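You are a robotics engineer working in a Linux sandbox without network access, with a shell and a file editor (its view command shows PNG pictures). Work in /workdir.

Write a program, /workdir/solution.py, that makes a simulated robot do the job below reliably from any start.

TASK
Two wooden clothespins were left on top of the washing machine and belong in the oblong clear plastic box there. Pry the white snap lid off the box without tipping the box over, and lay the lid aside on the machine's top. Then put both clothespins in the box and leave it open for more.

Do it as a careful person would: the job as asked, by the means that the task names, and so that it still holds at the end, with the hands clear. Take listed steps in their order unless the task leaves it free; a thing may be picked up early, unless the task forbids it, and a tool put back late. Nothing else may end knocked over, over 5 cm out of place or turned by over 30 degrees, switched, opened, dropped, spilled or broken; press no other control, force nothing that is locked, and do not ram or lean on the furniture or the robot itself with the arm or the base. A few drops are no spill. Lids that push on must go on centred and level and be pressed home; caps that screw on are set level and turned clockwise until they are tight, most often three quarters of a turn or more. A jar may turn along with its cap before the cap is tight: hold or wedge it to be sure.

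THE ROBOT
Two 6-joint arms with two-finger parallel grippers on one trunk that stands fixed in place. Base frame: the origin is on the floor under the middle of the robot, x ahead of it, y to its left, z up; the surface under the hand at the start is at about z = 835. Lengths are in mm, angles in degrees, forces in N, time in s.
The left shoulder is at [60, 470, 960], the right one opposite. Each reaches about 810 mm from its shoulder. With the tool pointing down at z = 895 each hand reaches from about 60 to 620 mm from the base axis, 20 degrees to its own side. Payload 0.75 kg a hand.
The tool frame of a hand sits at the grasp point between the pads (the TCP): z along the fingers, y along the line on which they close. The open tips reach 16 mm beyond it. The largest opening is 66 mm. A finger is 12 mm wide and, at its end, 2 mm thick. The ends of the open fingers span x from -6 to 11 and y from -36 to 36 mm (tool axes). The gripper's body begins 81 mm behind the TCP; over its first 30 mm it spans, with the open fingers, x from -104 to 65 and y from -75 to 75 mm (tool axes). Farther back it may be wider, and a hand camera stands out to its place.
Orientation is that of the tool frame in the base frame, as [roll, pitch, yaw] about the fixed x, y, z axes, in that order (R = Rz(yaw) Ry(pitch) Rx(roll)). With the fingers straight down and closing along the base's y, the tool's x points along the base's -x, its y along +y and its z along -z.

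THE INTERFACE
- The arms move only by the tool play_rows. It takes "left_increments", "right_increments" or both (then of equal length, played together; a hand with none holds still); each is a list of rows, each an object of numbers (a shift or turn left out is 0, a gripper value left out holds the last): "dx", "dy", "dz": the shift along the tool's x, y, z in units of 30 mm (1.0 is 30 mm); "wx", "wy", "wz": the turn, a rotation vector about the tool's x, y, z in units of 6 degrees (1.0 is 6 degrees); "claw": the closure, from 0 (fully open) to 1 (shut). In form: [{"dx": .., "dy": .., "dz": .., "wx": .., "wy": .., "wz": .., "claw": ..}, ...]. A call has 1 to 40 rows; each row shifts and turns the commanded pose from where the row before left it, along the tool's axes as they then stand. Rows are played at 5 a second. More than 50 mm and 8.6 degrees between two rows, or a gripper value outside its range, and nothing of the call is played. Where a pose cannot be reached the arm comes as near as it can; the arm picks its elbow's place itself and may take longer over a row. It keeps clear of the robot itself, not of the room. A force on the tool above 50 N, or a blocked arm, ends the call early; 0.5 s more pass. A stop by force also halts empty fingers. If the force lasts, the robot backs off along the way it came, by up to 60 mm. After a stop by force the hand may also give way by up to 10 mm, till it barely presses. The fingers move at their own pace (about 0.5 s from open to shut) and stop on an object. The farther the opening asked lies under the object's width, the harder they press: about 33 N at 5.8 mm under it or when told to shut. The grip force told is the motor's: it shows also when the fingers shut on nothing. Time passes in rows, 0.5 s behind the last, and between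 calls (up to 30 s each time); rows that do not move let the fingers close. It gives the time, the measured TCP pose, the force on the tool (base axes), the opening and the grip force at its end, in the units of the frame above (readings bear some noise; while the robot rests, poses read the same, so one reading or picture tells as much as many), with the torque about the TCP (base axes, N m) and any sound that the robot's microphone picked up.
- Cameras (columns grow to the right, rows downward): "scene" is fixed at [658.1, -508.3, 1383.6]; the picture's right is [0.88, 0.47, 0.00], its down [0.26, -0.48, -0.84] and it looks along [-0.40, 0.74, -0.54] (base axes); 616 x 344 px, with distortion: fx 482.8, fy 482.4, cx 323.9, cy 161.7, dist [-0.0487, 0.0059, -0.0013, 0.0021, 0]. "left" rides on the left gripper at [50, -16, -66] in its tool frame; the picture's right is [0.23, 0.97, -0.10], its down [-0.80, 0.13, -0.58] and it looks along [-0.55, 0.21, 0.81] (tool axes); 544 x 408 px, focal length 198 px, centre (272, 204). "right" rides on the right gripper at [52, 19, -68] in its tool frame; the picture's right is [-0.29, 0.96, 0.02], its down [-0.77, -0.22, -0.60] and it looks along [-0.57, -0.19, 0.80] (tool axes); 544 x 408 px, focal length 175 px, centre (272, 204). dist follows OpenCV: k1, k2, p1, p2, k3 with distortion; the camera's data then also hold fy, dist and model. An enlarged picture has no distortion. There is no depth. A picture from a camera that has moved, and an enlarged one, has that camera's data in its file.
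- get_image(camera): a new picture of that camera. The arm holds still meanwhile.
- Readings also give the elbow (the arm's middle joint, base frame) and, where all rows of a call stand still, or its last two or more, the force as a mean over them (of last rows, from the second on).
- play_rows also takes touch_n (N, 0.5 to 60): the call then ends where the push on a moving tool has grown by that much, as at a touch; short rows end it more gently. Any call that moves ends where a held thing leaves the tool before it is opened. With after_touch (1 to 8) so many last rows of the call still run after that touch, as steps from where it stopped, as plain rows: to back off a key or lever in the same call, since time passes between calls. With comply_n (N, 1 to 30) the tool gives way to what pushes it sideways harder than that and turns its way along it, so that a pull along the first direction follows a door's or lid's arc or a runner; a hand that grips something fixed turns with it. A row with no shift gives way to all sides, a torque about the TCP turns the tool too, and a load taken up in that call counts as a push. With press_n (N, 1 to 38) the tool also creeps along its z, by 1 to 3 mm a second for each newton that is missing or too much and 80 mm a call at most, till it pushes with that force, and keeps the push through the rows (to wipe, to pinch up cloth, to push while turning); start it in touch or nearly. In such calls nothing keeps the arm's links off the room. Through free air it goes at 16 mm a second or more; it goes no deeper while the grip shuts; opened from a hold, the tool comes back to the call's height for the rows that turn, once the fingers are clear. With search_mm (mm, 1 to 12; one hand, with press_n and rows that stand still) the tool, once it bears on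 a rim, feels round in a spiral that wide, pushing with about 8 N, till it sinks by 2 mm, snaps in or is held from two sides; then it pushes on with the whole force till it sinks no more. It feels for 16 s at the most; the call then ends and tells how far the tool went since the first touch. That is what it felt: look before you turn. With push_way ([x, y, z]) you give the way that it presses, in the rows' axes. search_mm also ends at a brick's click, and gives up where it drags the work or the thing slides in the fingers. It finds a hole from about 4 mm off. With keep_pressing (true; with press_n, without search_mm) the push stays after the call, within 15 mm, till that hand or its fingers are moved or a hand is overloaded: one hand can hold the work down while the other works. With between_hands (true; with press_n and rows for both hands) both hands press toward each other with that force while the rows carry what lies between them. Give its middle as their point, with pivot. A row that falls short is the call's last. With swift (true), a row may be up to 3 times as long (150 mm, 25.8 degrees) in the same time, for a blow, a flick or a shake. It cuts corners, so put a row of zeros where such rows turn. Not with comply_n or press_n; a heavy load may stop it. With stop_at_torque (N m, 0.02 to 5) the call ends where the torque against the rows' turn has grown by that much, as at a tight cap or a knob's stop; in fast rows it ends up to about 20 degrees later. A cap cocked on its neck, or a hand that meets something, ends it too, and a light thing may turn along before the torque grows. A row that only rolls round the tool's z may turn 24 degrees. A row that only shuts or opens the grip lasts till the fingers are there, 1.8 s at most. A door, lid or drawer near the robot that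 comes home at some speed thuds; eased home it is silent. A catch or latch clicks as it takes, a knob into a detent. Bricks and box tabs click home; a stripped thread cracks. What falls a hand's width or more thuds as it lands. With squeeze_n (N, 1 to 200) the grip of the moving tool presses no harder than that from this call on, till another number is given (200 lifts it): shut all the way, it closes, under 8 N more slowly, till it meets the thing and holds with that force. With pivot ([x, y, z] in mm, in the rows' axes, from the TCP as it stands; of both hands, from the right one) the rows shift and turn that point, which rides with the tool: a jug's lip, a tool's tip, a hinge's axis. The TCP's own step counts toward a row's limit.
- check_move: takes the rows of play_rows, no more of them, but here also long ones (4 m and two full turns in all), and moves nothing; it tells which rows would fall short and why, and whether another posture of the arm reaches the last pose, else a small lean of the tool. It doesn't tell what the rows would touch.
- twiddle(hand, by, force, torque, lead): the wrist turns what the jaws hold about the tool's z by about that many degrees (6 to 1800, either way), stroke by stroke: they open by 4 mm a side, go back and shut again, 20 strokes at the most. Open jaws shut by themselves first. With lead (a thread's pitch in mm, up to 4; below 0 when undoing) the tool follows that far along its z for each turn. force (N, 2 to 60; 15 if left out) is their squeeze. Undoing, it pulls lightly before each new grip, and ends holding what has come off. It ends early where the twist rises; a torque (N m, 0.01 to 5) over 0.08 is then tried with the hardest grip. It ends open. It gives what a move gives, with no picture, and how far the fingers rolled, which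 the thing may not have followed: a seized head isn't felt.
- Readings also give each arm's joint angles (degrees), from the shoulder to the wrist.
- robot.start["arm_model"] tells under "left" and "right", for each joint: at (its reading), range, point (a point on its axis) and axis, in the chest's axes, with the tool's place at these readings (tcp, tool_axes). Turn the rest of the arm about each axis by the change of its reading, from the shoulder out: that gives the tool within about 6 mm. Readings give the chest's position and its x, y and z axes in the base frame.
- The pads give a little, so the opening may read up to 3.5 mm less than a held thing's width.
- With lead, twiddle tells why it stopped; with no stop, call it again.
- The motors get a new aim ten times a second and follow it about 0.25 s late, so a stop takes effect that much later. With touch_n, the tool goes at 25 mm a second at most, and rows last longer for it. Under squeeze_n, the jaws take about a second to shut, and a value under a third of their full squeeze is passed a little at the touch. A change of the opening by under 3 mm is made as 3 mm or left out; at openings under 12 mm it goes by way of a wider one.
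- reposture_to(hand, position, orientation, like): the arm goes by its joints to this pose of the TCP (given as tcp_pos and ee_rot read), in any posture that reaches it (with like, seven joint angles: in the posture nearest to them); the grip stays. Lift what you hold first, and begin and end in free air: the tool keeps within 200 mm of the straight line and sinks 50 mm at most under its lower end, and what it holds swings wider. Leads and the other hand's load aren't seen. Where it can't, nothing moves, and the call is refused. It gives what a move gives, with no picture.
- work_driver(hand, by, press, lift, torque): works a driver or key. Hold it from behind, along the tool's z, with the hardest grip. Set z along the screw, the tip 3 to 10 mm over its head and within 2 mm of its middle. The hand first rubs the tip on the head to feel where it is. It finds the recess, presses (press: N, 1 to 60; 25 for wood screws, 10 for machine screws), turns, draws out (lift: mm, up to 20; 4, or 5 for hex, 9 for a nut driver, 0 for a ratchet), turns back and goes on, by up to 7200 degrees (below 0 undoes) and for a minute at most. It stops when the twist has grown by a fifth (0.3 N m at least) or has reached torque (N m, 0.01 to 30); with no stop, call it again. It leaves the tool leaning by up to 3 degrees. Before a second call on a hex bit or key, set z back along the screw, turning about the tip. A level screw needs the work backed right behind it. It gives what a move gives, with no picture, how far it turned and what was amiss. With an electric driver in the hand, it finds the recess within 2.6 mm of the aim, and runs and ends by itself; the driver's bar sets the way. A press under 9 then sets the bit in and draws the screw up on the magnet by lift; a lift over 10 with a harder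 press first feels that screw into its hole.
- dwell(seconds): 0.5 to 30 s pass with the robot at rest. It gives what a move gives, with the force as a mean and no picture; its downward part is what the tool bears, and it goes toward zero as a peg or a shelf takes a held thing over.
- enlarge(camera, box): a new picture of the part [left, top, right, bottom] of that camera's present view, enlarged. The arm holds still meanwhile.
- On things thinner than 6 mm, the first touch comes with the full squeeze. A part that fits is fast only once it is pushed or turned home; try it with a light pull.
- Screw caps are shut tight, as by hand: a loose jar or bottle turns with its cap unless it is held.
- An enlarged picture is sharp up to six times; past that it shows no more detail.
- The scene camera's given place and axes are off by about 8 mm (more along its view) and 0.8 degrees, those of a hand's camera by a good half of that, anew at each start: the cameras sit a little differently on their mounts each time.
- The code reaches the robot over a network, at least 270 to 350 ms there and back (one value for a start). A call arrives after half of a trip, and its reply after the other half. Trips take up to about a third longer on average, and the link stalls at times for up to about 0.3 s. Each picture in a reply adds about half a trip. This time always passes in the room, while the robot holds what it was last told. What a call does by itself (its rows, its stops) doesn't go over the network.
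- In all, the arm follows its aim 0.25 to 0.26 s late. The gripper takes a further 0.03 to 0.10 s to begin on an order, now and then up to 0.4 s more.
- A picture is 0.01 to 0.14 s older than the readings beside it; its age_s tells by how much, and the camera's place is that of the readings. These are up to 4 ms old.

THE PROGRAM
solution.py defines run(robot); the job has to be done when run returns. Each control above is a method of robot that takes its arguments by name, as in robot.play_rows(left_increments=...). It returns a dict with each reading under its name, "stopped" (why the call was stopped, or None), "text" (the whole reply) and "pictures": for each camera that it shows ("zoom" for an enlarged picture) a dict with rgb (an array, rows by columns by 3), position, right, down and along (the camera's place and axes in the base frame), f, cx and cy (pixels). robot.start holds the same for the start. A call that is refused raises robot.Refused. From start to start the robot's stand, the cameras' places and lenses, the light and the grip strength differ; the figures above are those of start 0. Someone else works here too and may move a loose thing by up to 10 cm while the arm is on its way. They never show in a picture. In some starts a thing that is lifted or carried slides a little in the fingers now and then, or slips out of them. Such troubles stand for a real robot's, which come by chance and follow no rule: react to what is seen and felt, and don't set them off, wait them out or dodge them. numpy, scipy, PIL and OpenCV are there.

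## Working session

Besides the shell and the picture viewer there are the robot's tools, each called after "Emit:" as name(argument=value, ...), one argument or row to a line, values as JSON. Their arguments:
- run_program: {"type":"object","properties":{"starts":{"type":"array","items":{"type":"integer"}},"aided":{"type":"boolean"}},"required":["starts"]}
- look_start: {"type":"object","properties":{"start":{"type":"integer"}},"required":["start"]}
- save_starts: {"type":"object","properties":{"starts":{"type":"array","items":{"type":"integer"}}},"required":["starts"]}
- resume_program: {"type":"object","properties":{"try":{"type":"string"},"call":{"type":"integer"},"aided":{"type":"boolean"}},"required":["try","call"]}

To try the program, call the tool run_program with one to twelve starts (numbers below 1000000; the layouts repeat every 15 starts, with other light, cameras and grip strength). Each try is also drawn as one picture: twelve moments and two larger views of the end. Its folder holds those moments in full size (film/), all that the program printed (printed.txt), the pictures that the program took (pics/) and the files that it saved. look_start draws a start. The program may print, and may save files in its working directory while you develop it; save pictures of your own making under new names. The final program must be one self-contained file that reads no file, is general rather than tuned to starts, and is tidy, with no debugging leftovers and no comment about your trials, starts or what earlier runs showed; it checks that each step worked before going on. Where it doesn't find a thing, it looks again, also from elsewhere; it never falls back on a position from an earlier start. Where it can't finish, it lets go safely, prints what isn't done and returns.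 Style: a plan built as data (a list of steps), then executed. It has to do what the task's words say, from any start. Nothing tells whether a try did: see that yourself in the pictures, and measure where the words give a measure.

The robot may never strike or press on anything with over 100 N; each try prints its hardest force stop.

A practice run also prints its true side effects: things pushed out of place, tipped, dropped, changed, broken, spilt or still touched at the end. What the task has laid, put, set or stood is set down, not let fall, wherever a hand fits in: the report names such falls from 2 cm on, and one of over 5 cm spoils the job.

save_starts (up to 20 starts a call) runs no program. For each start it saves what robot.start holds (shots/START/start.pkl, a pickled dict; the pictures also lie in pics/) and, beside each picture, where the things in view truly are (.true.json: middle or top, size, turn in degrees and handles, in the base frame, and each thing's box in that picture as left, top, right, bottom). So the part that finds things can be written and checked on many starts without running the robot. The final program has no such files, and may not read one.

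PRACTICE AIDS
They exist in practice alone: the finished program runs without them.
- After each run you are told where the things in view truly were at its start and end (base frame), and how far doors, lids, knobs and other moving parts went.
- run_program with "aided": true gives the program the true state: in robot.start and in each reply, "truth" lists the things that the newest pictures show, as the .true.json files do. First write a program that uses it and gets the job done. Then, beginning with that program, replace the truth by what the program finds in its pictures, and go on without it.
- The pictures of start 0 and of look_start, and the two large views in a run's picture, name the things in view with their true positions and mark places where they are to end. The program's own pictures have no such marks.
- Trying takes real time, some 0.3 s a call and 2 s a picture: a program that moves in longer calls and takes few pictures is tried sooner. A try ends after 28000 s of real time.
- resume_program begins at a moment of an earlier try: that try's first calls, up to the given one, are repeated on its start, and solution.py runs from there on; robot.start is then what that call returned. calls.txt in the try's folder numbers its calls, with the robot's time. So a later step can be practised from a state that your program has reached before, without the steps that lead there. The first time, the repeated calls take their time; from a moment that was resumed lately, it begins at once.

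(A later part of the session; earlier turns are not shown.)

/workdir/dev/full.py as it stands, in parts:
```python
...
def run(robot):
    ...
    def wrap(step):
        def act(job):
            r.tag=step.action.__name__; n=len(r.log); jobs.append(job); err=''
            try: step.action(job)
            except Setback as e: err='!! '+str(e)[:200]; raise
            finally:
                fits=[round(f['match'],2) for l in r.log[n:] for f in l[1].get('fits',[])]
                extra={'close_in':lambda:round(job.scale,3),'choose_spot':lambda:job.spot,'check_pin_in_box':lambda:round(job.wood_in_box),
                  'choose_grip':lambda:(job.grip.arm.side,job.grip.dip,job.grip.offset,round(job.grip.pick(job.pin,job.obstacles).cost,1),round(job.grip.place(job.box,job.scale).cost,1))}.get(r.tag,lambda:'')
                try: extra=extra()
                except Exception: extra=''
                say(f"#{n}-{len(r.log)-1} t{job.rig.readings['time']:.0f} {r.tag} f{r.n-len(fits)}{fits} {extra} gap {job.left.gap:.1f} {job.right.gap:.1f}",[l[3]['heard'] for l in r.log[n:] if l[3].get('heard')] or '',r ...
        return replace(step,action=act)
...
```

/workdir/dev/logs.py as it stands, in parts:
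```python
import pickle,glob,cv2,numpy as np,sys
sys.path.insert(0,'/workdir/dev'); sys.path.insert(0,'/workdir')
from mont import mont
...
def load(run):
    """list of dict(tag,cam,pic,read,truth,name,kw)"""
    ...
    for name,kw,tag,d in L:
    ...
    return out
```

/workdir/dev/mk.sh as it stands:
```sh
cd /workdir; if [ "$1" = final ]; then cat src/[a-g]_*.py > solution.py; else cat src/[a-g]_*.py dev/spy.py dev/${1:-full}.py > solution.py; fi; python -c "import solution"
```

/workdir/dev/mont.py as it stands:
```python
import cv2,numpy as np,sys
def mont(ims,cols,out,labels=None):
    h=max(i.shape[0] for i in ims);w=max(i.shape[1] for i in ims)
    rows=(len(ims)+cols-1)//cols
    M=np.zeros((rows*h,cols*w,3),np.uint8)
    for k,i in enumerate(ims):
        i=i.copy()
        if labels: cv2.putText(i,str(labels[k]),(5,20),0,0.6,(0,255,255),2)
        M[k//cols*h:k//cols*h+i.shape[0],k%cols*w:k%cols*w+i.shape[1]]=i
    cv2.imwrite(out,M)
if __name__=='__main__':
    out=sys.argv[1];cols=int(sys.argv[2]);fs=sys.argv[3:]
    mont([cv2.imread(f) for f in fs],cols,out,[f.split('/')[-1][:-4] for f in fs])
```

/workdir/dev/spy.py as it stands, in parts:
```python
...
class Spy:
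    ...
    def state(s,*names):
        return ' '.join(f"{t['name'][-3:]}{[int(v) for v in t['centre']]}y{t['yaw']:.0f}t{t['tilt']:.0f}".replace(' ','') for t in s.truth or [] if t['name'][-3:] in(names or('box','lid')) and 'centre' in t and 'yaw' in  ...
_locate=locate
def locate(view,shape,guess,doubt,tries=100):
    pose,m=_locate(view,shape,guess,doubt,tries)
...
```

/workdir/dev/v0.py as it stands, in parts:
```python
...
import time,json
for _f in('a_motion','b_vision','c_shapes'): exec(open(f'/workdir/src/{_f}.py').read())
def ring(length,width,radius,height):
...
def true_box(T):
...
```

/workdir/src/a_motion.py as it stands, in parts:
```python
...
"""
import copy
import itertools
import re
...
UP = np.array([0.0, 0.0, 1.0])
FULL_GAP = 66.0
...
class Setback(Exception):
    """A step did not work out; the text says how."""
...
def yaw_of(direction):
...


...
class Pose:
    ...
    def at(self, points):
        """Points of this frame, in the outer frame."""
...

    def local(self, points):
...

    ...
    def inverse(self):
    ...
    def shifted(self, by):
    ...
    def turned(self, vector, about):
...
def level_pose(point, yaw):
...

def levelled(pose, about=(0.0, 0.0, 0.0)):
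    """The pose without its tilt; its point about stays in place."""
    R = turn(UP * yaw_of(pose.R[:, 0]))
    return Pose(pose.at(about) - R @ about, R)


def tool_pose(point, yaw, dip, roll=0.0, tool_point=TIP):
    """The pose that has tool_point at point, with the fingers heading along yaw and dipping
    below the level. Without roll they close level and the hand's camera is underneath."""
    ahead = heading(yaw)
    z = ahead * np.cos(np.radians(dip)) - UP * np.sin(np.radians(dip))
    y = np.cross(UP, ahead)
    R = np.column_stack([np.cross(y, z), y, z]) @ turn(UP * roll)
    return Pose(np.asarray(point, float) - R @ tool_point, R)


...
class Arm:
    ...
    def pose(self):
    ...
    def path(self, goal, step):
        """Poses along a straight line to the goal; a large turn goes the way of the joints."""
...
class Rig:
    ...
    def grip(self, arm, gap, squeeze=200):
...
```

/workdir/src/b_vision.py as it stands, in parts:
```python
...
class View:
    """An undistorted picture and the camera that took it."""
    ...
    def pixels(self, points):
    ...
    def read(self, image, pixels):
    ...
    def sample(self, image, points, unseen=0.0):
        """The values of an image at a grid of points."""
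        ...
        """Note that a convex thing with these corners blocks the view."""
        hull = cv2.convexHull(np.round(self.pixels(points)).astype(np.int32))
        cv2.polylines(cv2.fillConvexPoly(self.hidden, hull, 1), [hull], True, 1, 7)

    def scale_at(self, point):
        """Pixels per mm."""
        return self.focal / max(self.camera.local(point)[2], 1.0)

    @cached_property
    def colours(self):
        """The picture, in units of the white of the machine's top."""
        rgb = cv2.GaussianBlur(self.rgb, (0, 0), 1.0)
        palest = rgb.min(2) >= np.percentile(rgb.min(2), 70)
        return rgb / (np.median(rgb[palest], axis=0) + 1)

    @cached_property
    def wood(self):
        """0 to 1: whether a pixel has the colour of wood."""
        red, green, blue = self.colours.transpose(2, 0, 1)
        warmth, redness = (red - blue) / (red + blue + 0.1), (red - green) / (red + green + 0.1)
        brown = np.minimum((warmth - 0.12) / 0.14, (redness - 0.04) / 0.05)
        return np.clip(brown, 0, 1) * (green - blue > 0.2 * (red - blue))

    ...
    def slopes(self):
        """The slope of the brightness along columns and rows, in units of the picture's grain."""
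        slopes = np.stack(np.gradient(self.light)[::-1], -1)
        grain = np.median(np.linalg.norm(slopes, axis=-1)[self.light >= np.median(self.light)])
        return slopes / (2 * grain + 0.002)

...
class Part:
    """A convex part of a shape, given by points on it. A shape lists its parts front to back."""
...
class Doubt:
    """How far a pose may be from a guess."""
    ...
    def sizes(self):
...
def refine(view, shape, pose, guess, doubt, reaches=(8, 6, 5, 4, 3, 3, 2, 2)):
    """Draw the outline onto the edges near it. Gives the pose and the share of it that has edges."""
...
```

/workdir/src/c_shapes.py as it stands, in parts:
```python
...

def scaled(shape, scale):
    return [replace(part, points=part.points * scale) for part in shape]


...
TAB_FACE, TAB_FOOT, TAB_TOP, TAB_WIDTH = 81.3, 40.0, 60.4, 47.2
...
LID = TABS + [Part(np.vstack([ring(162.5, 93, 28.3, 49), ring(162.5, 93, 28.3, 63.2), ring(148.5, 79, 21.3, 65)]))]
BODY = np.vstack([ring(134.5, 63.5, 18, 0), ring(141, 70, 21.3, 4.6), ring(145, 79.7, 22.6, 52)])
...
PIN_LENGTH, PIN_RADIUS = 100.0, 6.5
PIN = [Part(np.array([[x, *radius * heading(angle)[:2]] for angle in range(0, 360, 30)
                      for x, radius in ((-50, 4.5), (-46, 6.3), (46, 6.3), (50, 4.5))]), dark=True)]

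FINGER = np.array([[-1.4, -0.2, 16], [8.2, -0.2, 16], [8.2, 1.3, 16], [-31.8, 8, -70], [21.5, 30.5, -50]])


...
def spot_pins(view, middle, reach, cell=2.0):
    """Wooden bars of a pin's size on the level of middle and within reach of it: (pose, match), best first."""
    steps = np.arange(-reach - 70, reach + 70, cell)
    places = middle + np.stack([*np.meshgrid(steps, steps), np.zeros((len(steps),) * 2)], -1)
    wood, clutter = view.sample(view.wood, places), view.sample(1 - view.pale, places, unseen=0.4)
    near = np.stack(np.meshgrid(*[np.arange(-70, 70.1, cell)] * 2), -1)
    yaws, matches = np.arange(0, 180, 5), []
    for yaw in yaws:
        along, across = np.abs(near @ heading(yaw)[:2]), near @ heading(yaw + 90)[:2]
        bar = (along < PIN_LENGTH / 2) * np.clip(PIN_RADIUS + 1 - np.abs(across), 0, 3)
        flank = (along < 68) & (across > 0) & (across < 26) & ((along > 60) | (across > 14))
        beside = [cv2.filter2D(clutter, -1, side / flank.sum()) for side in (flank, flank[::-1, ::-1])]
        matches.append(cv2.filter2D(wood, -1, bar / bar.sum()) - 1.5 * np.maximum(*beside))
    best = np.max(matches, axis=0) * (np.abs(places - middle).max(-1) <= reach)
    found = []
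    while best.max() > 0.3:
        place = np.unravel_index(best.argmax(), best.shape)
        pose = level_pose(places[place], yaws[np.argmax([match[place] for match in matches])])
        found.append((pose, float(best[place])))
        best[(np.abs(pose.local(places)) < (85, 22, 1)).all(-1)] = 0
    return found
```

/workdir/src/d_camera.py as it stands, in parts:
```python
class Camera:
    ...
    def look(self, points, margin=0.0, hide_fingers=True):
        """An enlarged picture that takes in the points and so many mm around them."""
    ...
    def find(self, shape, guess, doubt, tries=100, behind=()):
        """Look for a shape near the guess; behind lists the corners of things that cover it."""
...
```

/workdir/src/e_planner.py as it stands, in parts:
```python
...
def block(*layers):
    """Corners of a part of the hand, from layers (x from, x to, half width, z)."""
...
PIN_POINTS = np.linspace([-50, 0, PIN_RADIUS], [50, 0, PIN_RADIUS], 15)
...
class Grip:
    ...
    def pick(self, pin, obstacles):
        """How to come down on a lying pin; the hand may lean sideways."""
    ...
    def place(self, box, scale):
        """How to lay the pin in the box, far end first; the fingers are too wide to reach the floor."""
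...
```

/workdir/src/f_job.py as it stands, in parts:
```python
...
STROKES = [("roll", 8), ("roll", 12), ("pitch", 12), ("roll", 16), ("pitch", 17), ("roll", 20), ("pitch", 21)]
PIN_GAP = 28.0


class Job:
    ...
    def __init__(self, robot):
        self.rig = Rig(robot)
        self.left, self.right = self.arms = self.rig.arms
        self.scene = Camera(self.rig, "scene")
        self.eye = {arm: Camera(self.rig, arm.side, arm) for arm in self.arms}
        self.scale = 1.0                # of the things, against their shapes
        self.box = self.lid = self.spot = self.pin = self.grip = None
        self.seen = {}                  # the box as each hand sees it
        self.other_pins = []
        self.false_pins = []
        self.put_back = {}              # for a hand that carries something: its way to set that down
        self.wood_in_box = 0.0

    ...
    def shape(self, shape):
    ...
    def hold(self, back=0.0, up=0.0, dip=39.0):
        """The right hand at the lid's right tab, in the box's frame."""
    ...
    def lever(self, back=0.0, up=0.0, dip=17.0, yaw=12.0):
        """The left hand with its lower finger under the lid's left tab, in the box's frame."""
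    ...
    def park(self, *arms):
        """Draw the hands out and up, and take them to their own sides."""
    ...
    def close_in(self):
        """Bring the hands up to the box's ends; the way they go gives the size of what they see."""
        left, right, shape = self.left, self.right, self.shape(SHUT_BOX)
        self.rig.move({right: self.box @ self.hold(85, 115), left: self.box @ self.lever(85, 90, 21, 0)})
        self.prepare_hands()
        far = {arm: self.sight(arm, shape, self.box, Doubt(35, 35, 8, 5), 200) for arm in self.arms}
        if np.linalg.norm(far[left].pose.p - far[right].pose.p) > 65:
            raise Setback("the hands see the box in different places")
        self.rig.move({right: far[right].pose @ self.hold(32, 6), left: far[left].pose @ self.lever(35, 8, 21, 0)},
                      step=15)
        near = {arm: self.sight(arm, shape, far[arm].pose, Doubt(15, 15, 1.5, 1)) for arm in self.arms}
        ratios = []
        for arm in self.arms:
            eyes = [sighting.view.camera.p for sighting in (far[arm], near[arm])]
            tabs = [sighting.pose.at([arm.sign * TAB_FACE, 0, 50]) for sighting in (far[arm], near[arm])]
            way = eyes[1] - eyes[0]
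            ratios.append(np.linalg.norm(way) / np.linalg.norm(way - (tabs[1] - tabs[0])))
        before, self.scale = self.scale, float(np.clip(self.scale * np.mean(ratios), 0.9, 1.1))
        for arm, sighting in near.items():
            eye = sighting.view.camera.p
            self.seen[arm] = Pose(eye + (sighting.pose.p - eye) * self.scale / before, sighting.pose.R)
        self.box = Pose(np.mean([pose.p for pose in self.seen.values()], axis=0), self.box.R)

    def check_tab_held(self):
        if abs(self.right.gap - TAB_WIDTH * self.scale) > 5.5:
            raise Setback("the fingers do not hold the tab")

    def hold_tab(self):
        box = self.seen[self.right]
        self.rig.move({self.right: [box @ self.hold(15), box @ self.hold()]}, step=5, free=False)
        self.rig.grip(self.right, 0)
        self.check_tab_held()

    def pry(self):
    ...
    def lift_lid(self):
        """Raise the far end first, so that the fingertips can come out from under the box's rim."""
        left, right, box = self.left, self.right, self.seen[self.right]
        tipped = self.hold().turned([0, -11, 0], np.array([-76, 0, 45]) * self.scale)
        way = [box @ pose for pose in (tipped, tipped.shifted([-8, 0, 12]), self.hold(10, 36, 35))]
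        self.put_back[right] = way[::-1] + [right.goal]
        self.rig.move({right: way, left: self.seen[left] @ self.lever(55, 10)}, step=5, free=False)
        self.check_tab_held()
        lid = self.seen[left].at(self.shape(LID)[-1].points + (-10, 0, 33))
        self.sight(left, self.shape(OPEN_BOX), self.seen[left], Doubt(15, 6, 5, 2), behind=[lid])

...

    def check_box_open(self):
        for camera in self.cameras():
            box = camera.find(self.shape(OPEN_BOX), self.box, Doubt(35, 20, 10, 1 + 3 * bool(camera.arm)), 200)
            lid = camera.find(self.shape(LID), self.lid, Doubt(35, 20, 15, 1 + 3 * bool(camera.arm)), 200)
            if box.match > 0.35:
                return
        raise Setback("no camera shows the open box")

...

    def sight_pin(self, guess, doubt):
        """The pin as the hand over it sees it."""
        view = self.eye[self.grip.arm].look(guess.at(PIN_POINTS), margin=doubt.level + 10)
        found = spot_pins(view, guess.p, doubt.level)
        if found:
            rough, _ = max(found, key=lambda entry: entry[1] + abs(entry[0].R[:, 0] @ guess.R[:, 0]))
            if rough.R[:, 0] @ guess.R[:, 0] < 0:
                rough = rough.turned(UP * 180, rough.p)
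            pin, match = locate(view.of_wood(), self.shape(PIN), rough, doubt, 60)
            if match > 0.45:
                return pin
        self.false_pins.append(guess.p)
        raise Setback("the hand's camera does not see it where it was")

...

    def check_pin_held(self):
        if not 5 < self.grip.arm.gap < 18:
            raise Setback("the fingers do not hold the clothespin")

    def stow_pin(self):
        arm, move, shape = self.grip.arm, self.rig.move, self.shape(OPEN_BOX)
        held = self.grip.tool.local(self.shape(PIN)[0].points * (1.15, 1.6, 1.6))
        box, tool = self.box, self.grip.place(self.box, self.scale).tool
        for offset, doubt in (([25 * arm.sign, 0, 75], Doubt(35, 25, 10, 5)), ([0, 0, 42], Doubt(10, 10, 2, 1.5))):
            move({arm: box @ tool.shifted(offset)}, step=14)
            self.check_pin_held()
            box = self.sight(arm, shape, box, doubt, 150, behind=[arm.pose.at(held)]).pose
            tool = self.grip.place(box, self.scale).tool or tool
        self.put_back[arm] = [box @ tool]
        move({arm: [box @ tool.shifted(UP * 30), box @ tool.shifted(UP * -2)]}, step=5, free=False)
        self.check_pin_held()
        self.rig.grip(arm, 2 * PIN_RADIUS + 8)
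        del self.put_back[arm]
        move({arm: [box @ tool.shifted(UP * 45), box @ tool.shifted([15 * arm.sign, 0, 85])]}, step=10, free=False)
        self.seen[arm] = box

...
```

```bash
cd /workdir && for s in 0 3 12; do echo == $s; cut -c1-150 runs/019_start$s/out.txt | grep -v "find_pin\|prepare" | head -22; done
```

```text
== 0
#3-3 t0 find_box f2[0.7]  gap 66.1 66.1   
#4-3 t0 choose_spot f3[] [-100. -122.    0.] gap 66.1 66.1   
#4-9 t17 close_in f3[0.51, 0.67, 0.75, 0.7] 0.999 gap 66.1 66.1   
#10-11 t23 hold_tab f7[]  gap 66.1 49.0  box[417,-7,877]y95t0 pin[438,168,854]y96t0 pin[534,173,854]y-161t0 lid[417,-7,906]y95t0 
#12-17 t33 pry f7[0.73]  gap 66.1 49.0 ['pop'] box[416,-6,877]y96t0 pin[438,168,854]y96t0 pin[534,173,854]y-161t0 lid[417,-8,914]y96t4 
#18-19 t37 lift_lid f8[0.52]  gap 66.1 49.0  box[412,-8,877]y96t0 pin[438,168,854]y96t0 pin[534,173,854]y-161t0 lid[416,-23,954]y96t9 
#20-23 t48 lay_lid_aside f9[]  gap 66.1 65.8  box[412,-8,877]y96t0 pin[438,168,854]y96t0 pin[534,173,854]y-161t0 lid[548,-92,865]y97t0 
#24-26 t56 check_box_open f9[0.65, 0.78]  gap 66.1 65.8   
#28-27 t56 choose_grip f11[] ('left', 80, 30, 0.0, np.float64(5.4)) gap 66.1 65.8   
#28-30 t66 pick_pin f11[0.43]  gap 66.1 65.8  box[412,-8,877]y96t0 pin[438,168,854]y96t0 pin[534,173,854]y-161t0 lid[548,-92,865]y97t0 !! the hand's c
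#35-34 t75 choose_grip f12[] ('left', 80, 30, 0.0, np.float64(5.4)) gap 66.1 65.8   
#35-37 t84 pick_pin f12[0.43]  gap 66.1 65.8  box[412,-8,877]y96t0 pin[438,168,854]y96t0 pin[534,173,854]y-161t0 lid[548,-92,865]y97t0 !! the hand's c
#42-41 t92 choose_grip f13[] ('left', 80, 30, 0.0, np.float64(5.4)) gap 66.1 65.8   
#42-49 t109 pick_pin f13[0.46, 0.47]  gap 0.0 65.8  box[412,-8,877]y96t0 pin[438,168,854]y96t0 pin[534,173,854]y-161t0 lid[548,-92,865]y97t0 !! the fi
#54-53 t118 choose_grip f15[] ('left', 80, 30, 0.0, np.float64(5.4)) gap 10.1 65.8   
#54-56 t126 pick_pin f15[0.44]  gap 66.1 65.8  box[412,-8,877]y96t0 pin[438,168,854]y96t0 pin[534,173,854]y-161t0 lid[548,-92,865]y97t0 !! the hand's 
#61-60 t135 choose_grip f16[] ('left', 80, 30, 0.0, np.float64(5.4)) gap 66.1 65.8   
#61-63 t144 pick_pin f16[0.44]  gap 66.1 65.8  box[412,-8,877]y96t0 pin[438,168,854]y96t0 pin[534,173,854]y-161t0 lid[548,-92,865]y97t0 !! the hand's 
== 3
#3-3 t0 find_box f2[0.73]  gap 66.0 66.0   
#4-3 t0 choose_spot f3[] [-100. -122.    0.] gap 66.0 66.0   
#4-9 t16 close_in f3[0.74, 0.71, 0.79, 0.79] 1.021 gap 66.0 66.0   
#10-11 t22 hold_tab f7[]  gap 66.0 48.0  box[431,-175,885]y85t0 pin[487,-8,862]y84t0 pin[584,-25,862]y179t0 lid[431,-175,914]y85t0 
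#12-39 t74 pry f7[0.77, 0.79, 0.75, 0.8]  gap 66.0 47.2 ['pop'] box[433,-173,885]y84t0 pin[487,-8,862]y84t0 pin[584,-25,862]y179t0 lid[431,-184,934]y8
#40-41 t78 lift_lid f11[0.38]  gap 66.0 47.2  box[433,-173,885]y84t0 pin[487,-8,862]y84t0 pin[584,-25,862]y179t0 lid[430,-200,977]y84t19 !! the left h
#49-49 t104 find_box f12[0.47]  gap 66.0 66.0   
#50-49 t104 choose_spot f13[] [ -80. -122.    0.] gap 66.0 66.0   
#50-55 t119 close_in f13[0.75, 0.75, 0.74, 0.65] 1.022 gap 66.0 66.0   
#56-57 t125 hold_tab f17[]  gap 66.0 48.0  box[434,-173,885]y85t0 pin[487,-8,862]y84t0 pin[584,-25,862]y179t0 lid[433,-182,923]y85t7 
#58-57 t125 pry f17[]  gap 66.0 48.0  box[434,-173,885]y85t0 pin[487,-8,862]y84t0 pin[584,-25,862]y179t0 lid[433,-182,923]y85t7 
#58-59 t129 lift_lid f17[0.42]  gap 66.0 48.0  box[431,-172,885]y85t0 pin[487,-8,862]y84t0 pin[584,-25,862]y179t0 lid[433,-199,962]y85t12 
#60-63 t140 lay_lid_aside f18[]  gap 66.0 66.0  box[431,-172,885]y85t0 pin[487,-8,862]y84t0 pin[584,-25,862]y179t0 lid[543,-272,874]y87t0 
#64-67 t150 check_box_open f18[0.64, 0.82]  gap 66.0 66.0   
#69-68 t150 choose_grip f20[] ('right', 88, 16, np.float64(3.0), np.float64(7.4)) gap 66.0 66.0   
#69-71 t160 pick_pin f20[0.37]  gap 66.0 66.0  box[431,-172,885]y85t0 pin[487,-8,862]y84t0 pin[584,-25,862]y179t0 lid[543,-272,874]y87t0 !! the hand's
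#76-75 t168 choose_grip f21[] ('right', 88, 16, np.float64(3.0), np.float64(7.4)) gap 66.0 66.0   
#76-78 t176 pick_pin f21[0.43]  gap 66.0 66.0  box[431,-172,885]y85t0 pin[487,-8,862]y84t0 pin[584,-25,862]y179t0 lid[543,-272,874]y87t0 !! the hand's
#83-82 t185 choose_grip f22[] ('right', 88, 16, np.float64(3.0), np.float64(7.4)) gap 66.0 66.0   
#83-85 t193 pick_pin f22[0.44]  gap 66.0 66.0  box[431,-172,885]y85t0 pin[487,-8,862]y84t0 pin[584,-25,862]y179t0 lid[543,-272,874]y87t0 !! the hand's
#90-89 t201 choose_grip f23[] ('right', 88, 16, np.float64(3.0), np.float64(7.4)) gap 66.0 66.0   
#90-92 t209 pick_pin f23[0.45]  gap 66.0 66.0  box[431,-172,885]y85t0 pin[487,-8,862]y84t0 pin[584,-25,862]y179t0 lid[543,-272,874]y87t0 !! the hand's
== 12
#3-3 t0 find_box f2[0.83]  gap 66.0 66.0   
#4-3 t0 choose_spot f3[] [ -60. -122.    0.] gap 66.0 66.0   
#4-9 t16 close_in f3[0.67, 0.56, 0.78, 0.6] 0.982 gap 66.0 66.0   
#10-11 t22 hold_tab f7[]  gap 66.0 45.8  box[482,-63,880]y93t0 pin[510,111,858]y93t0 pin[605,119,858]y-166t0 lid[482,-63,908]y93t0 
#12-18 t36 pry f7[0.77]  gap 66.0 45.8 ['pop'] box[483,-63,880]y93t0 pin[510,111,858]y93t0 pin[605,119,858]y-166t0 lid[482,-63,912]y93t3 
#19-20 t39 lift_lid f8[0.54]  gap 66.0 45.8  box[477,-62,880]y93t0 pin[510,111,858]y93t0 pin[605,119,858]y-166t0 lid[480,-79,949]y93t6 
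#21-24 t50 lay_lid_aside f9[]  gap 66.0 65.5  box[477,-62,880]y93t0 pin[510,111,858]y93t0 pin[605,119,858]y-166t0 lid[607,-112,869]y92t0 
#25-27 t58 check_box_open f9[0.71, 0.88]  gap 66.0 65.5   
#29-28 t58 choose_grip f11[] ('left', 48, 30, 0.0, np.float64(13.4)) gap 66.0 65.5   
#29-33 t73 pick_pin f11[0.55, 0.35]  gap 66.0 65.5  box[477,-62,880]y93t0 pin[510,111,858]y93t0 pin[605,119,858]y-166t0 lid[607,-112,869]y92t0 !! the 
#38-37 t85 choose_grip f13[] ('left', 48, 30, 0.0, np.float64(13.4)) gap 66.0 65.5   
#38-42 t98 pick_pin f13[0.57, 0.37]  gap 66.0 65.5  box[477,-62,880]y93t0 pin[510,111,858]y93t0 pin[605,119,858]y-166t0 lid[607,-112,869]y92t0 !! the 
#47-46 t109 choose_grip f15[] ('left', 48, 30, 0.0, np.float64(13.4)) gap 66.0 65.5   
#47-51 t123 pick_pin f15[0.54, 0.36]  gap 66.0 65.5  box[477,-62,880]y93t0 pin[510,111,858]y93t0 pin[605,119,858]y-166t0 lid[607,-112,869]y92t0 !! the
#56-55 t134 choose_grip f17[] ('left', 48, 30, 0.0, np.float64(13.4)) gap 66.0 65.5   
#56-60 t147 pick_pin f17[0.56, 0.37]  gap 66.0 65.5  box[477,-62,880]y93t0 pin[510,111,858]y93t0 pin[605,119,858]y-166t0 lid[607,-112,869]y92t0 !! the
#65-64 t159 choose_grip f19[] ('left', 48, 30, 0.0, np.float64(13.4)) gap 66.0 65.5   
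#65-69 t172 pick_pin f19[0.57, 0.36]  gap 66.0 65.5  box[477,-62,880]y93t0 pin[510,111,858]y93t0 pin[605,119,858]y-166t0 lid[607,-112,869]y92t0 !! the
```

```bash
cd /workdir && python dev/mont.py dev/m1.png 3 runs/019_start0/fit{03,13,14}.jpg runs/019_start3/fit{11,20,21}.jpg runs/019_start12/fit{08,11,12}.jpg
```

```text
(no output)
```

View /workdir/dev/m1.png

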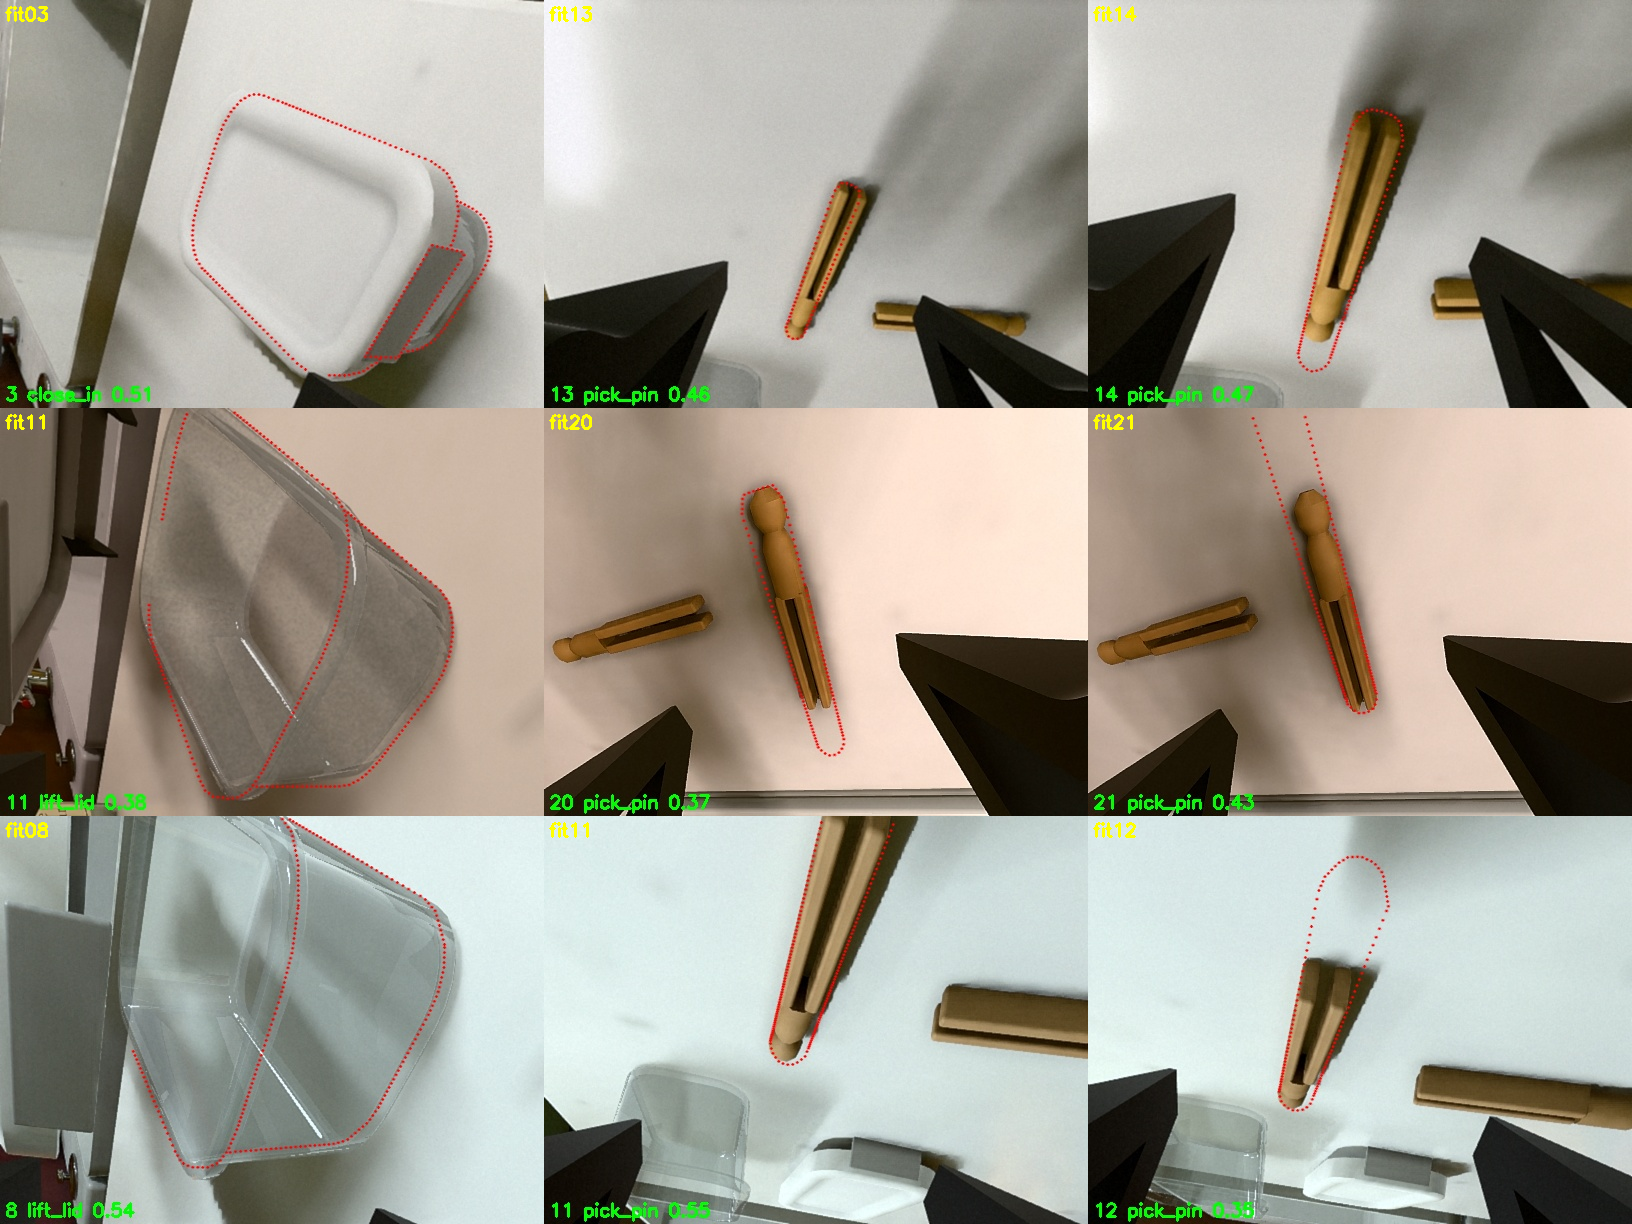

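```bash
cd /workdir && cat > dev/fits.py <<'E'
from v0 import *
import glob
def fits(pattern,tags=None):
    """yield dict(run,n,tag,view,fit,x)"""
    for run in sorted(glob.glob('/workdir/runs/'+pattern)):
        if not os.path.exists(run+'/log.pkl'): continue
        n=0
        for x in load(run):
            for f in x['kw'].get('fits',[]):
                n+=1
                if tags and x['tag'] not in tags: continue
                v=View(x['pic']); v.camera=Pose(*f['camera']); v.hidden=cv2.imdecode(f['hidden'],0)
                yield dict(run=run.split('/')[-1],n=n-1,tag=x['tag'],view=v,pose=Pose(*f['pose']),guess=Pose(*f['guess']),doubt=Doubt(*f['doubt']),match=f['match'],tries=f['tries'],shape=[Part(*p) for p in f['shape']],x=x,cam=x['cam'])
E
cat > dev/t.py <<'E'
from fits import *
ims=[]
for f in fits('019*',['pick_pin']):
    if (f['run'][-2:],f['n']) in(('t0',14),('t3',20),('12',11),('12',12)):
        v=f['view']; ims.append(cv2.resize(v.rgb[:,:,::-1].astype(np.uint8),None,fx=1.6,fy=1.6,interpolation=cv2.INTER_CUBIC))
        c,_=cv2.findContours((cv2.resize(v.wood,None,fx=1.6,fy=1.6)>.5).astype(np.uint8),cv2.RETR_LIST,1); cv2.drawContours(ims[-1],c,-1,(255,0,0),1)
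mont(ims,2,'m1.png')
for run in sorted(glob.glob('/workdir/runs/01[5-9]*')):
    L=pickle.load(open(run+'/log.pkl','rb')); T=L[0][3]['truth']
    g=[(d['right_finger_gap'],d['right_grip_force']) for _,_,_,d in L if 'right_finger_gap' in d and d['right_finger_gap']<55]
    print(run[-11:],round(true_box(T)[1],3),g[0],round(g[0][0]/true_box(T)[1],1))
E
cd dev; python t.py
```

```text
/015_start0 1.05 (47.3, 34.7) 45.0
/015_start1 1.0 (45.1, 29.7) 45.1
/015_start3 1.032 (47.2, 32.6) 45.7
/016_start1 1.0 (45.5, 29.9) 45.5
/017_start1 1.0 (45.2, 29.9) 45.2
018_start12 1.0 (45.5, 33.0) 45.5
/018_start2 1.026 (46.3, 22.4) 45.1
/018_start3 1.032 (47.6, 32.5) 46.1
/018_start4 0.984 (44.9, 23.7) 45.6
/018_start7 1.032 (46.8, 32.4) 45.3
/018_start8 0.99 (44.3, 27.9) 44.8
/019_start0 1.05 (49.0, 33.2) 46.6
019_start12 1.0 (45.8, 33.4) 45.8
/019_start3 1.032 (48.0, 32.6) 46.5
```

View /workdir/dev/m1.png

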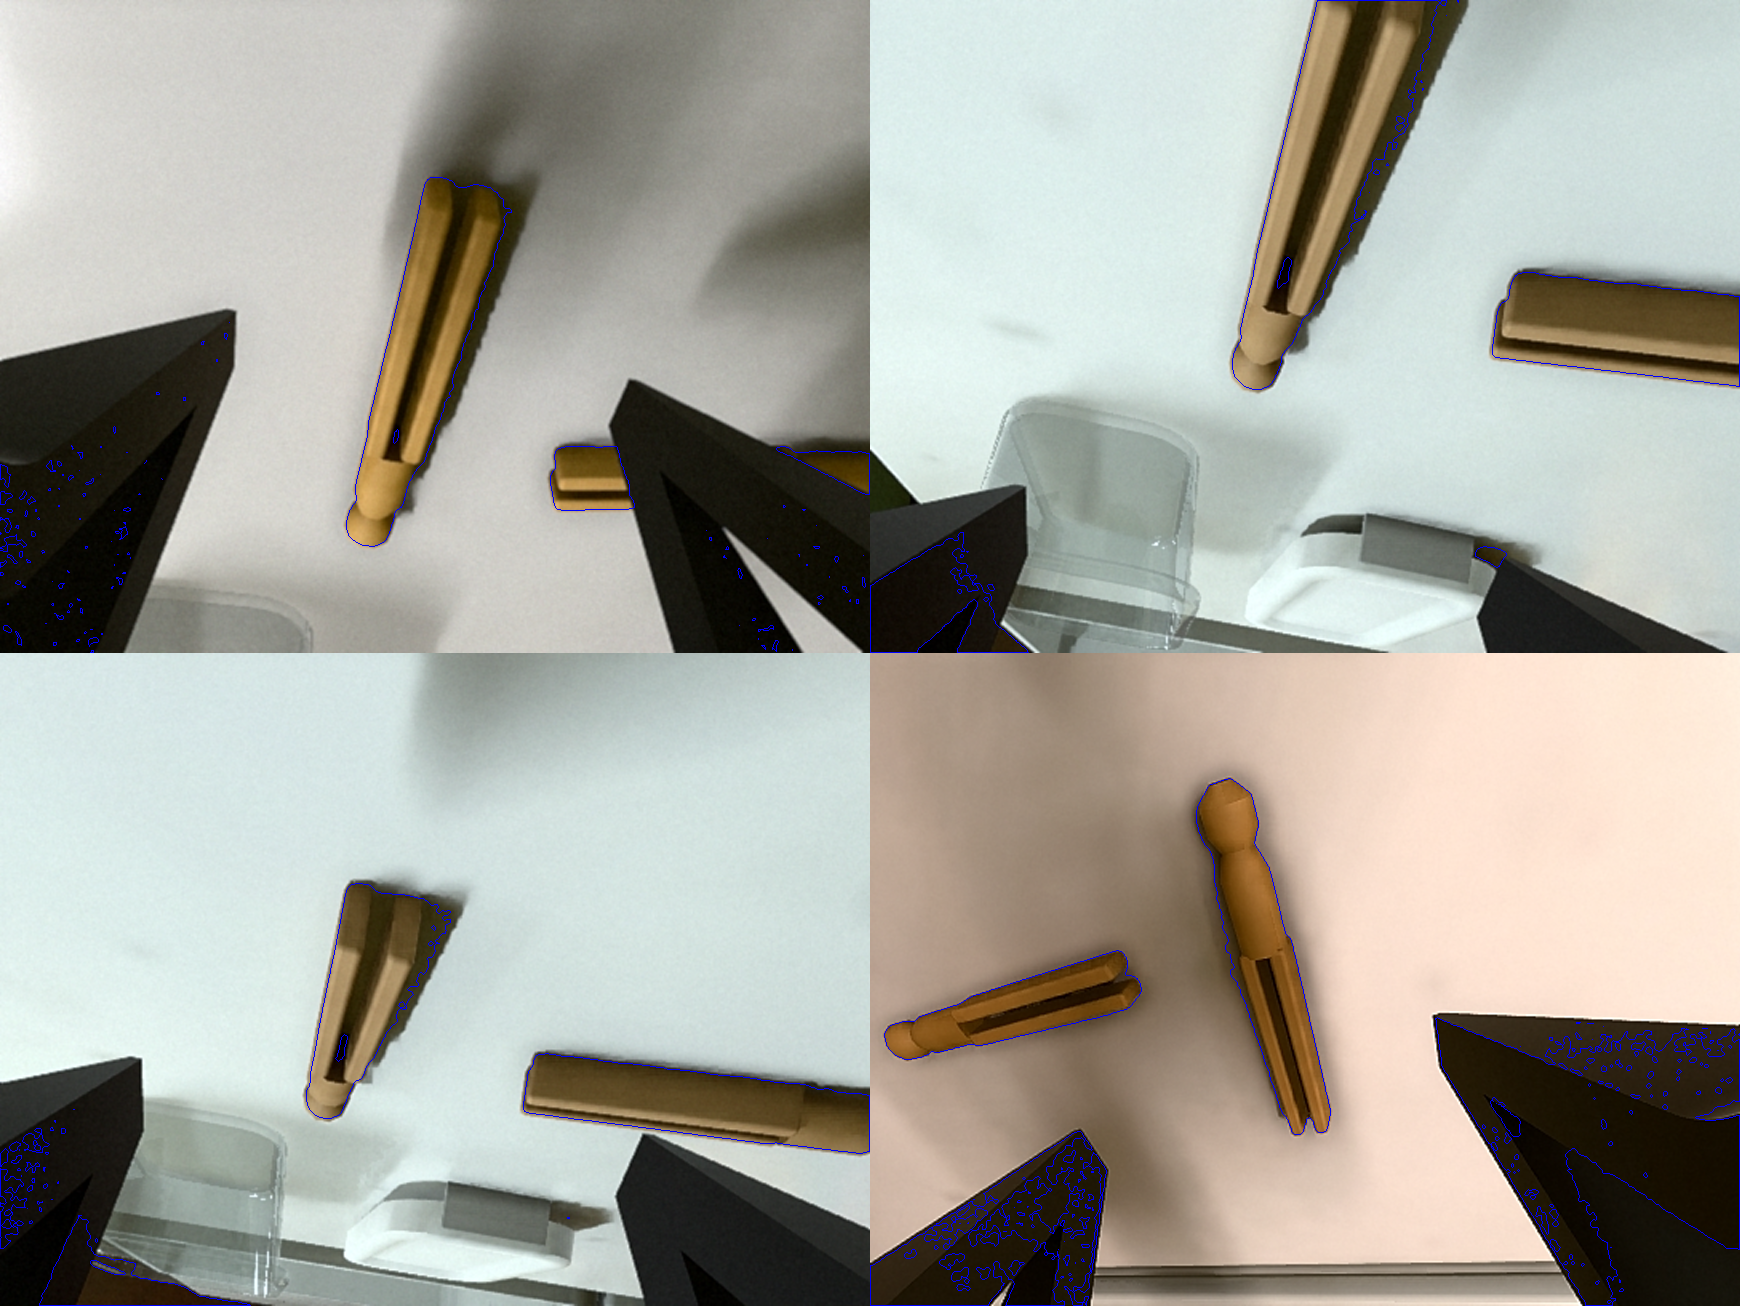

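```bash
cd /workdir && cat > dev/ed.py <<'E'
def sub(path,old,new):
    s=open(path).read(); assert s.count(old)==1,(path,s.count(old),old[:60]); open(path,'w').write(s.replace(old,new))
def between(path,a,b,new):
    s=open(path).read(); i=s.index(a); j=s.index(b,i) if b else len(s); open(path,'w').write(s[:i]+new+s[j:])
A,B,C,D,E,F,G=['/workdir/src/'+n+'.py' for n in('a_motion','b_vision','c_shapes','d_camera','e_planner','f_job','g_plan')]
E
cd dev; python - <<'X'
from ed import *
between(B,'    @cached_property\n    def light','        return slopes /','''    @cached_property
    def slopes(self):
        """The slope of the brightness along columns and rows, in units of the picture's grain."""
        light = np.log(cv2.GaussianBlur(self.rgb.mean(2), (0, 0), 1.0) + 25)
        slopes = np.stack(np.gradient(light)[::-1], -1)
        grain = np.median(np.linalg.norm(slopes, axis=-1)[light > np.median(light)])
''')
sub(A,'import copy\n','')
sub(A,'def tool_pose(','''def grid(xs, ys, z=0.0):
    """Level points, in rows of equal y."""
    return np.stack([*np.meshgrid(xs, ys), np.full((len(ys), len(xs)), z)], -1).astype(float)


def tool_pose(''')
between(A,'def levelled(','def grid(','''def levelled(pose):
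    return level_pose(pose.p, yaw_of(pose.R[:, 0]))


''')
between(C,'PIN = [Part','\nFINGER =','')
sub(C,"places = middle + np.stack([*np.meshgrid(steps, steps), np.zeros((len(steps),) * 2)], -1)","places = middle + grid(steps, steps)")
open(C,'a').write('''

def trace_pin(view, pin):
    """The pose, set onto the middle line and the rear end of the wood under it, and that wood's length."""
    xs, ys = np.arange(-95, 96), np.arange(-14, 15)
    for _ in range(3):
        wood = view.sample(view.wood, pin.at(grid(xs, ys)))
        widths = wood.sum(0)
        pieces, _ = ndimage.label(ndimage.binary_closing(widths > 4, iterations=2))
        piece = pieces == 1 + np.bincount(pieces[np.abs(xs) < 40], minlength=2)[1:].argmax()
        if piece.sum() < 20:
            break
        middles = (ys @ wood / np.maximum(widths, 1))[piece]
        usual = np.abs(widths[piece] - np.median(widths[piece])) < 4
        slope, aside = np.polyfit(xs[piece], middles, 1, w=usual + 0.1)
        rear = xs[piece][0]
        eye = pin.local(view.camera.p) - (rear, 0, 0)
        ahead = rear + 0.7 * PIN_RADIUS * abs(eye[0]) / eye[2] + PIN_LENGTH / 2
        if view.read(view.hidden, view.pixels(pin.at([rear - 3, aside + slope * rear, 0]))):
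            ahead = min(ahead, 0.0)
        pin = pin @ level_pose([ahead, aside + slope * ahead, 0], np.degrees(np.arctan(slope)))
    return pin, int(piece.sum())
''')
between(F,'        ratios = []','    def check_tab_held','''        self.sizes = []
        for arm in self.arms:
            way = near[arm].view.camera.p - far[arm].view.camera.p
            tabs = [sighting.pose.at([arm.sign * TAB_FACE, 0, 50]) for sighting in (far[arm], near[arm])]
            self.sizes.append(self.scale * np.linalg.norm(way) / np.linalg.norm(way - (tabs[1] - tabs[0])))
        before, self.scale = self.scale, np.median([*self.sizes, self.scale])
        for arm, sighting in near.items():
            eye = sighting.view.camera.p
            self.seen[arm] = Pose(eye + (sighting.pose.p - eye) * self.scale / before, sighting.pose.R)
            self.table.setdefault(arm, self.seen[arm].at([100 * arm.sign, 0, 0])[2])
        ends = [box.at([100 * arm.sign, 0, 0]) for arm, box in self.seen.items()]
        self.box = Pose(np.mean(ends, axis=0), self.box.R)

''')
sub(F,'''        self.rig.grip(self.right, 0)
        self.check_tab_held()
''','''        width = self.rig.grip(self.right, 0) + PAD_GIVE
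        self.check_tab_held()
        self.scale = np.median([*self.sizes, width / TAB_WIDTH])
        self.seen[self.right] = self.right.goal @ self.hold().inverse()
''')
sub(F,"abs(self.right.gap - TAB_WIDTH * self.scale) > 5.5","abs(self.right.gap + PAD_GIVE - TAB_WIDTH * self.scale) > 5.5")
sub(F,"PIN_GAP = 28.0\n","PIN_GAP = 28.0\nPAD_GIVE = 1.7\n")
sub(F,"        self.other_pins = []\n","        self.table = {}                 # the height at which each hand reads the machine's top\n        self.sizes = []\n        self.other_pins = []\n")
between(F,'        lid = self.seen[left].at(self.shape(LID)','    def check_box_open','''        tab = np.array([-TAB_FACE, 0, 45]) * self.scale
        guess = right.pose @ self.hold().inverse() @ level_pose(tab, 0)
        lid = self.eye[right].find(moved(self.shape(LID), -tab), guess, Doubt(7, 7, 5, 20), 250)
        body = moved(self.shape([replace(part, weight=0.0) for part in LID] + [Part(BODY)]), -tab)
        self.hangs = refine(lid.view, body, lid.pose, lid.pose, Doubt(2, 2, 2, 2))[1]
        self.lid_in_hand = right.pose.inverse() @ lid.pose

    def lay_lid_aside(self):
        right, spot = self.right, self.box.R @ self.spot * self.scale
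        box = self.seen[right].shifted(spot)
        dip = np.degrees(np.arctan2(-self.lid_in_hand.R[0, 0], self.lid_in_hand.R[2, 0])) + 6
        self.dip = dip
        dip = np.clip(dip, 42, 65)
        down = box @ self.hold(0, -33 * self.scale - 3, dip)
        self.put_back[right] = way = [right.goal.shifted(spot), down]
        self.rig.move({right: way[0], self.left: self.seen[self.left] @ self.lever(70, 90)}, step=12)
        self.check_tab_held()
        self.rig.move({right: down}, step=6, free=False)
        self.check_tab_held()
        self.rig.grip(right, FULL_GAP)
        del self.put_back[right]
        self.rig.move({right: box @ self.hold(30, -15, dip + 4)}, step=10, free=False)
        self.lid = self.box.shifted(spot - UP * TAB_FOOT * self.scale)

''')
sub(C,"def scaled(",'''def moved(shape, by):
    return [replace(part, points=part.points + by) for part in shape]


def scaled(''')
between(F,'    def sight_pin','    def check_pin_held','''    def sight_pin(self, guess, reach):
        """The pin as the hand over it sees it."""
        view = self.eye[self.grip.arm].look(guess.at(PIN_POINTS), margin=reach + 15)
        found = [(match + abs(pin.R[:, 0] @ guess.R[:, 0]), pin) for pin, match in spot_pins(view, guess.p, reach)]
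        merit, pin = max(found, key=lambda entry: entry[0], default=(0, None))
        if merit > 1.3:
            pin, length = trace_pin(view, pin if pin.R[:, 0] @ guess.R[:, 0] > 0 else pin.turned(UP * 180, pin.p))
            if 60 < length < 170:
                return pin
        self.false_pins.append(self.pin.p)
        raise Setback("the hand's camera does not see it where it was")

    def touch_down(self, arm, tool):
        """Lower the fingertips until the machine's top stops them. Gives the pose there."""
        self.rig.move({arm: [tool.shifted(UP * 20), tool.shifted(UP * -3)]}, step=6, free=False)
        for _ in range(5):
            before = arm.pose.p[2]
            self.rig.move({arm: arm.goal.shifted(UP * -5)}, step=5, free=False)
            if before - arm.pose.p[2] < 2.5:
                return tool.shifted(UP * (arm.pose.p[2] - tool.p[2]))
        raise Setback("the fingertips do not meet the machine's top")

    def pick_pin(self):
        arm, move = self.grip.arm, self.rig.move
        self.park(*(other for other in self.arms if other is not arm))
        pin = self.pin.shifted(UP * (self.table[arm] + PIN_RADIUS - self.pin.p[2]))
        hover = pin @ self.grip.pick(self.pin, self.obstacles).tool.shifted([self.grip.dip - 88, 0, 75])
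        move({arm: [hover.shifted(UP * 55), hover]})
        self.rig.grip(arm, FULL_GAP)
        pin = self.sight_pin(pin, 50)
        tool = self.grip.pick(pin, self.obstacles + pin.p - self.pin.p).tool
        if tool is None:
            raise Setback("the hand does not reach it")
        move({arm: pin @ tool.shifted([-5, 0, 36])}, step=12)
        pin = self.sight_pin(pin, 25)
        self.rig.grip(arm, PIN_GAP)
        down = self.touch_down(arm, pin @ tool)
        self.touched = down.p[2] - (pin @ tool).p[2]
        self.rig.grip(arm, 0)
        self.put_back[arm] = [down.shifted(UP * 100), down]
        self.check_pin_held()
        move({arm: [down.shifted(UP * 10), down.shifted(UP * 90)]}, step=12, free=False)
        self.check_pin_held()

''')
sub(F,"held = self.grip.tool.local(self.shape(PIN)[0].points * (1.15, 1.6, 1.6))","held = self.grip.tool.local(block((-60, 60, 10, -12), (-60, 60, 10, 12)))")
sub('/workdir/dev/spy.py','_locate=locate\n','''_trace=trace_pin
def trace_pin(view,pin0):
    pin,n=_trace(view,pin0); im=np.ascontiguousarray(view.rgb[:,:,::-1].astype(np.uint8))
    for p in view.pixels(pin.at(PIN_POINTS*(1,1,0))): cv2.circle(im,tuple(np.round(p).astype(int).tolist()),2,(255,0,0),-1)
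    cv2.putText(im,f'{SPY.n} {SPY.tag} {n}',(5,im.shape[0]-8),0,0.6,(0,255,0),2); cv2.imwrite(f'fit{SPY.n:02d}.jpg',im); SPY.n+=1
    SPY.log[-1][1].setdefault('fits',[]).append(dict(camera=astuple(view.camera),guess=astuple(pin0),doubt=(1,1,1,1),pose=astuple(pin),match=n,hidden=cv2.imencode('.png',view.hidden)[1],tries=0,shape=[]))
    return pin,n
_locate=locate
''')
sub('/workdir/dev/full.py',"'close_in':lambda:round(job.scale,3),","'hold_tab':lambda:np.round([*job.sizes,job.scale],3).tolist(),'lift_lid':lambda:round(job.hangs,2),'lay_lid_aside':lambda:round(job.dip),'pick_pin':lambda:round(job.touched,1),")
sub('/workdir/dev/full.py',"(job.grip.arm.side,job.grip.dip,job.grip.offset,round(job.grip.pick(job.pin,job.obstacles).cost,1),round(job.grip.place(job.box,job.scale).cost,1))","f'{job.grip.arm.side} {job.grip.dip} {job.grip.offset} {job.grip.pick(job.pin,job.obstacles).cost:.0f} {job.grip.place(job.box,job.scale).cost:.0f}'")
sub('/workdir/dev/full.py',"r.state('box','lid','pin')","r.state('box','pin' if 'pin' in r.tag else 'lid')")
X
cat > o.sh <<'E'
for d in /workdir/runs/$1*; do echo "== $(basename $d)"; grep -v "find_pin.*\[\]  gap [0-9. ]*$\|prepare.*gap [0-9. ]*$" $d/out.txt | sed 's/ f[0-9]*\[\] */ /; s/  */ /g; s/gap 6[56].. 6[56]..//' | cut -c1-${2:-210}; done
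E
sh mk.sh
```

```text
(no output)
```

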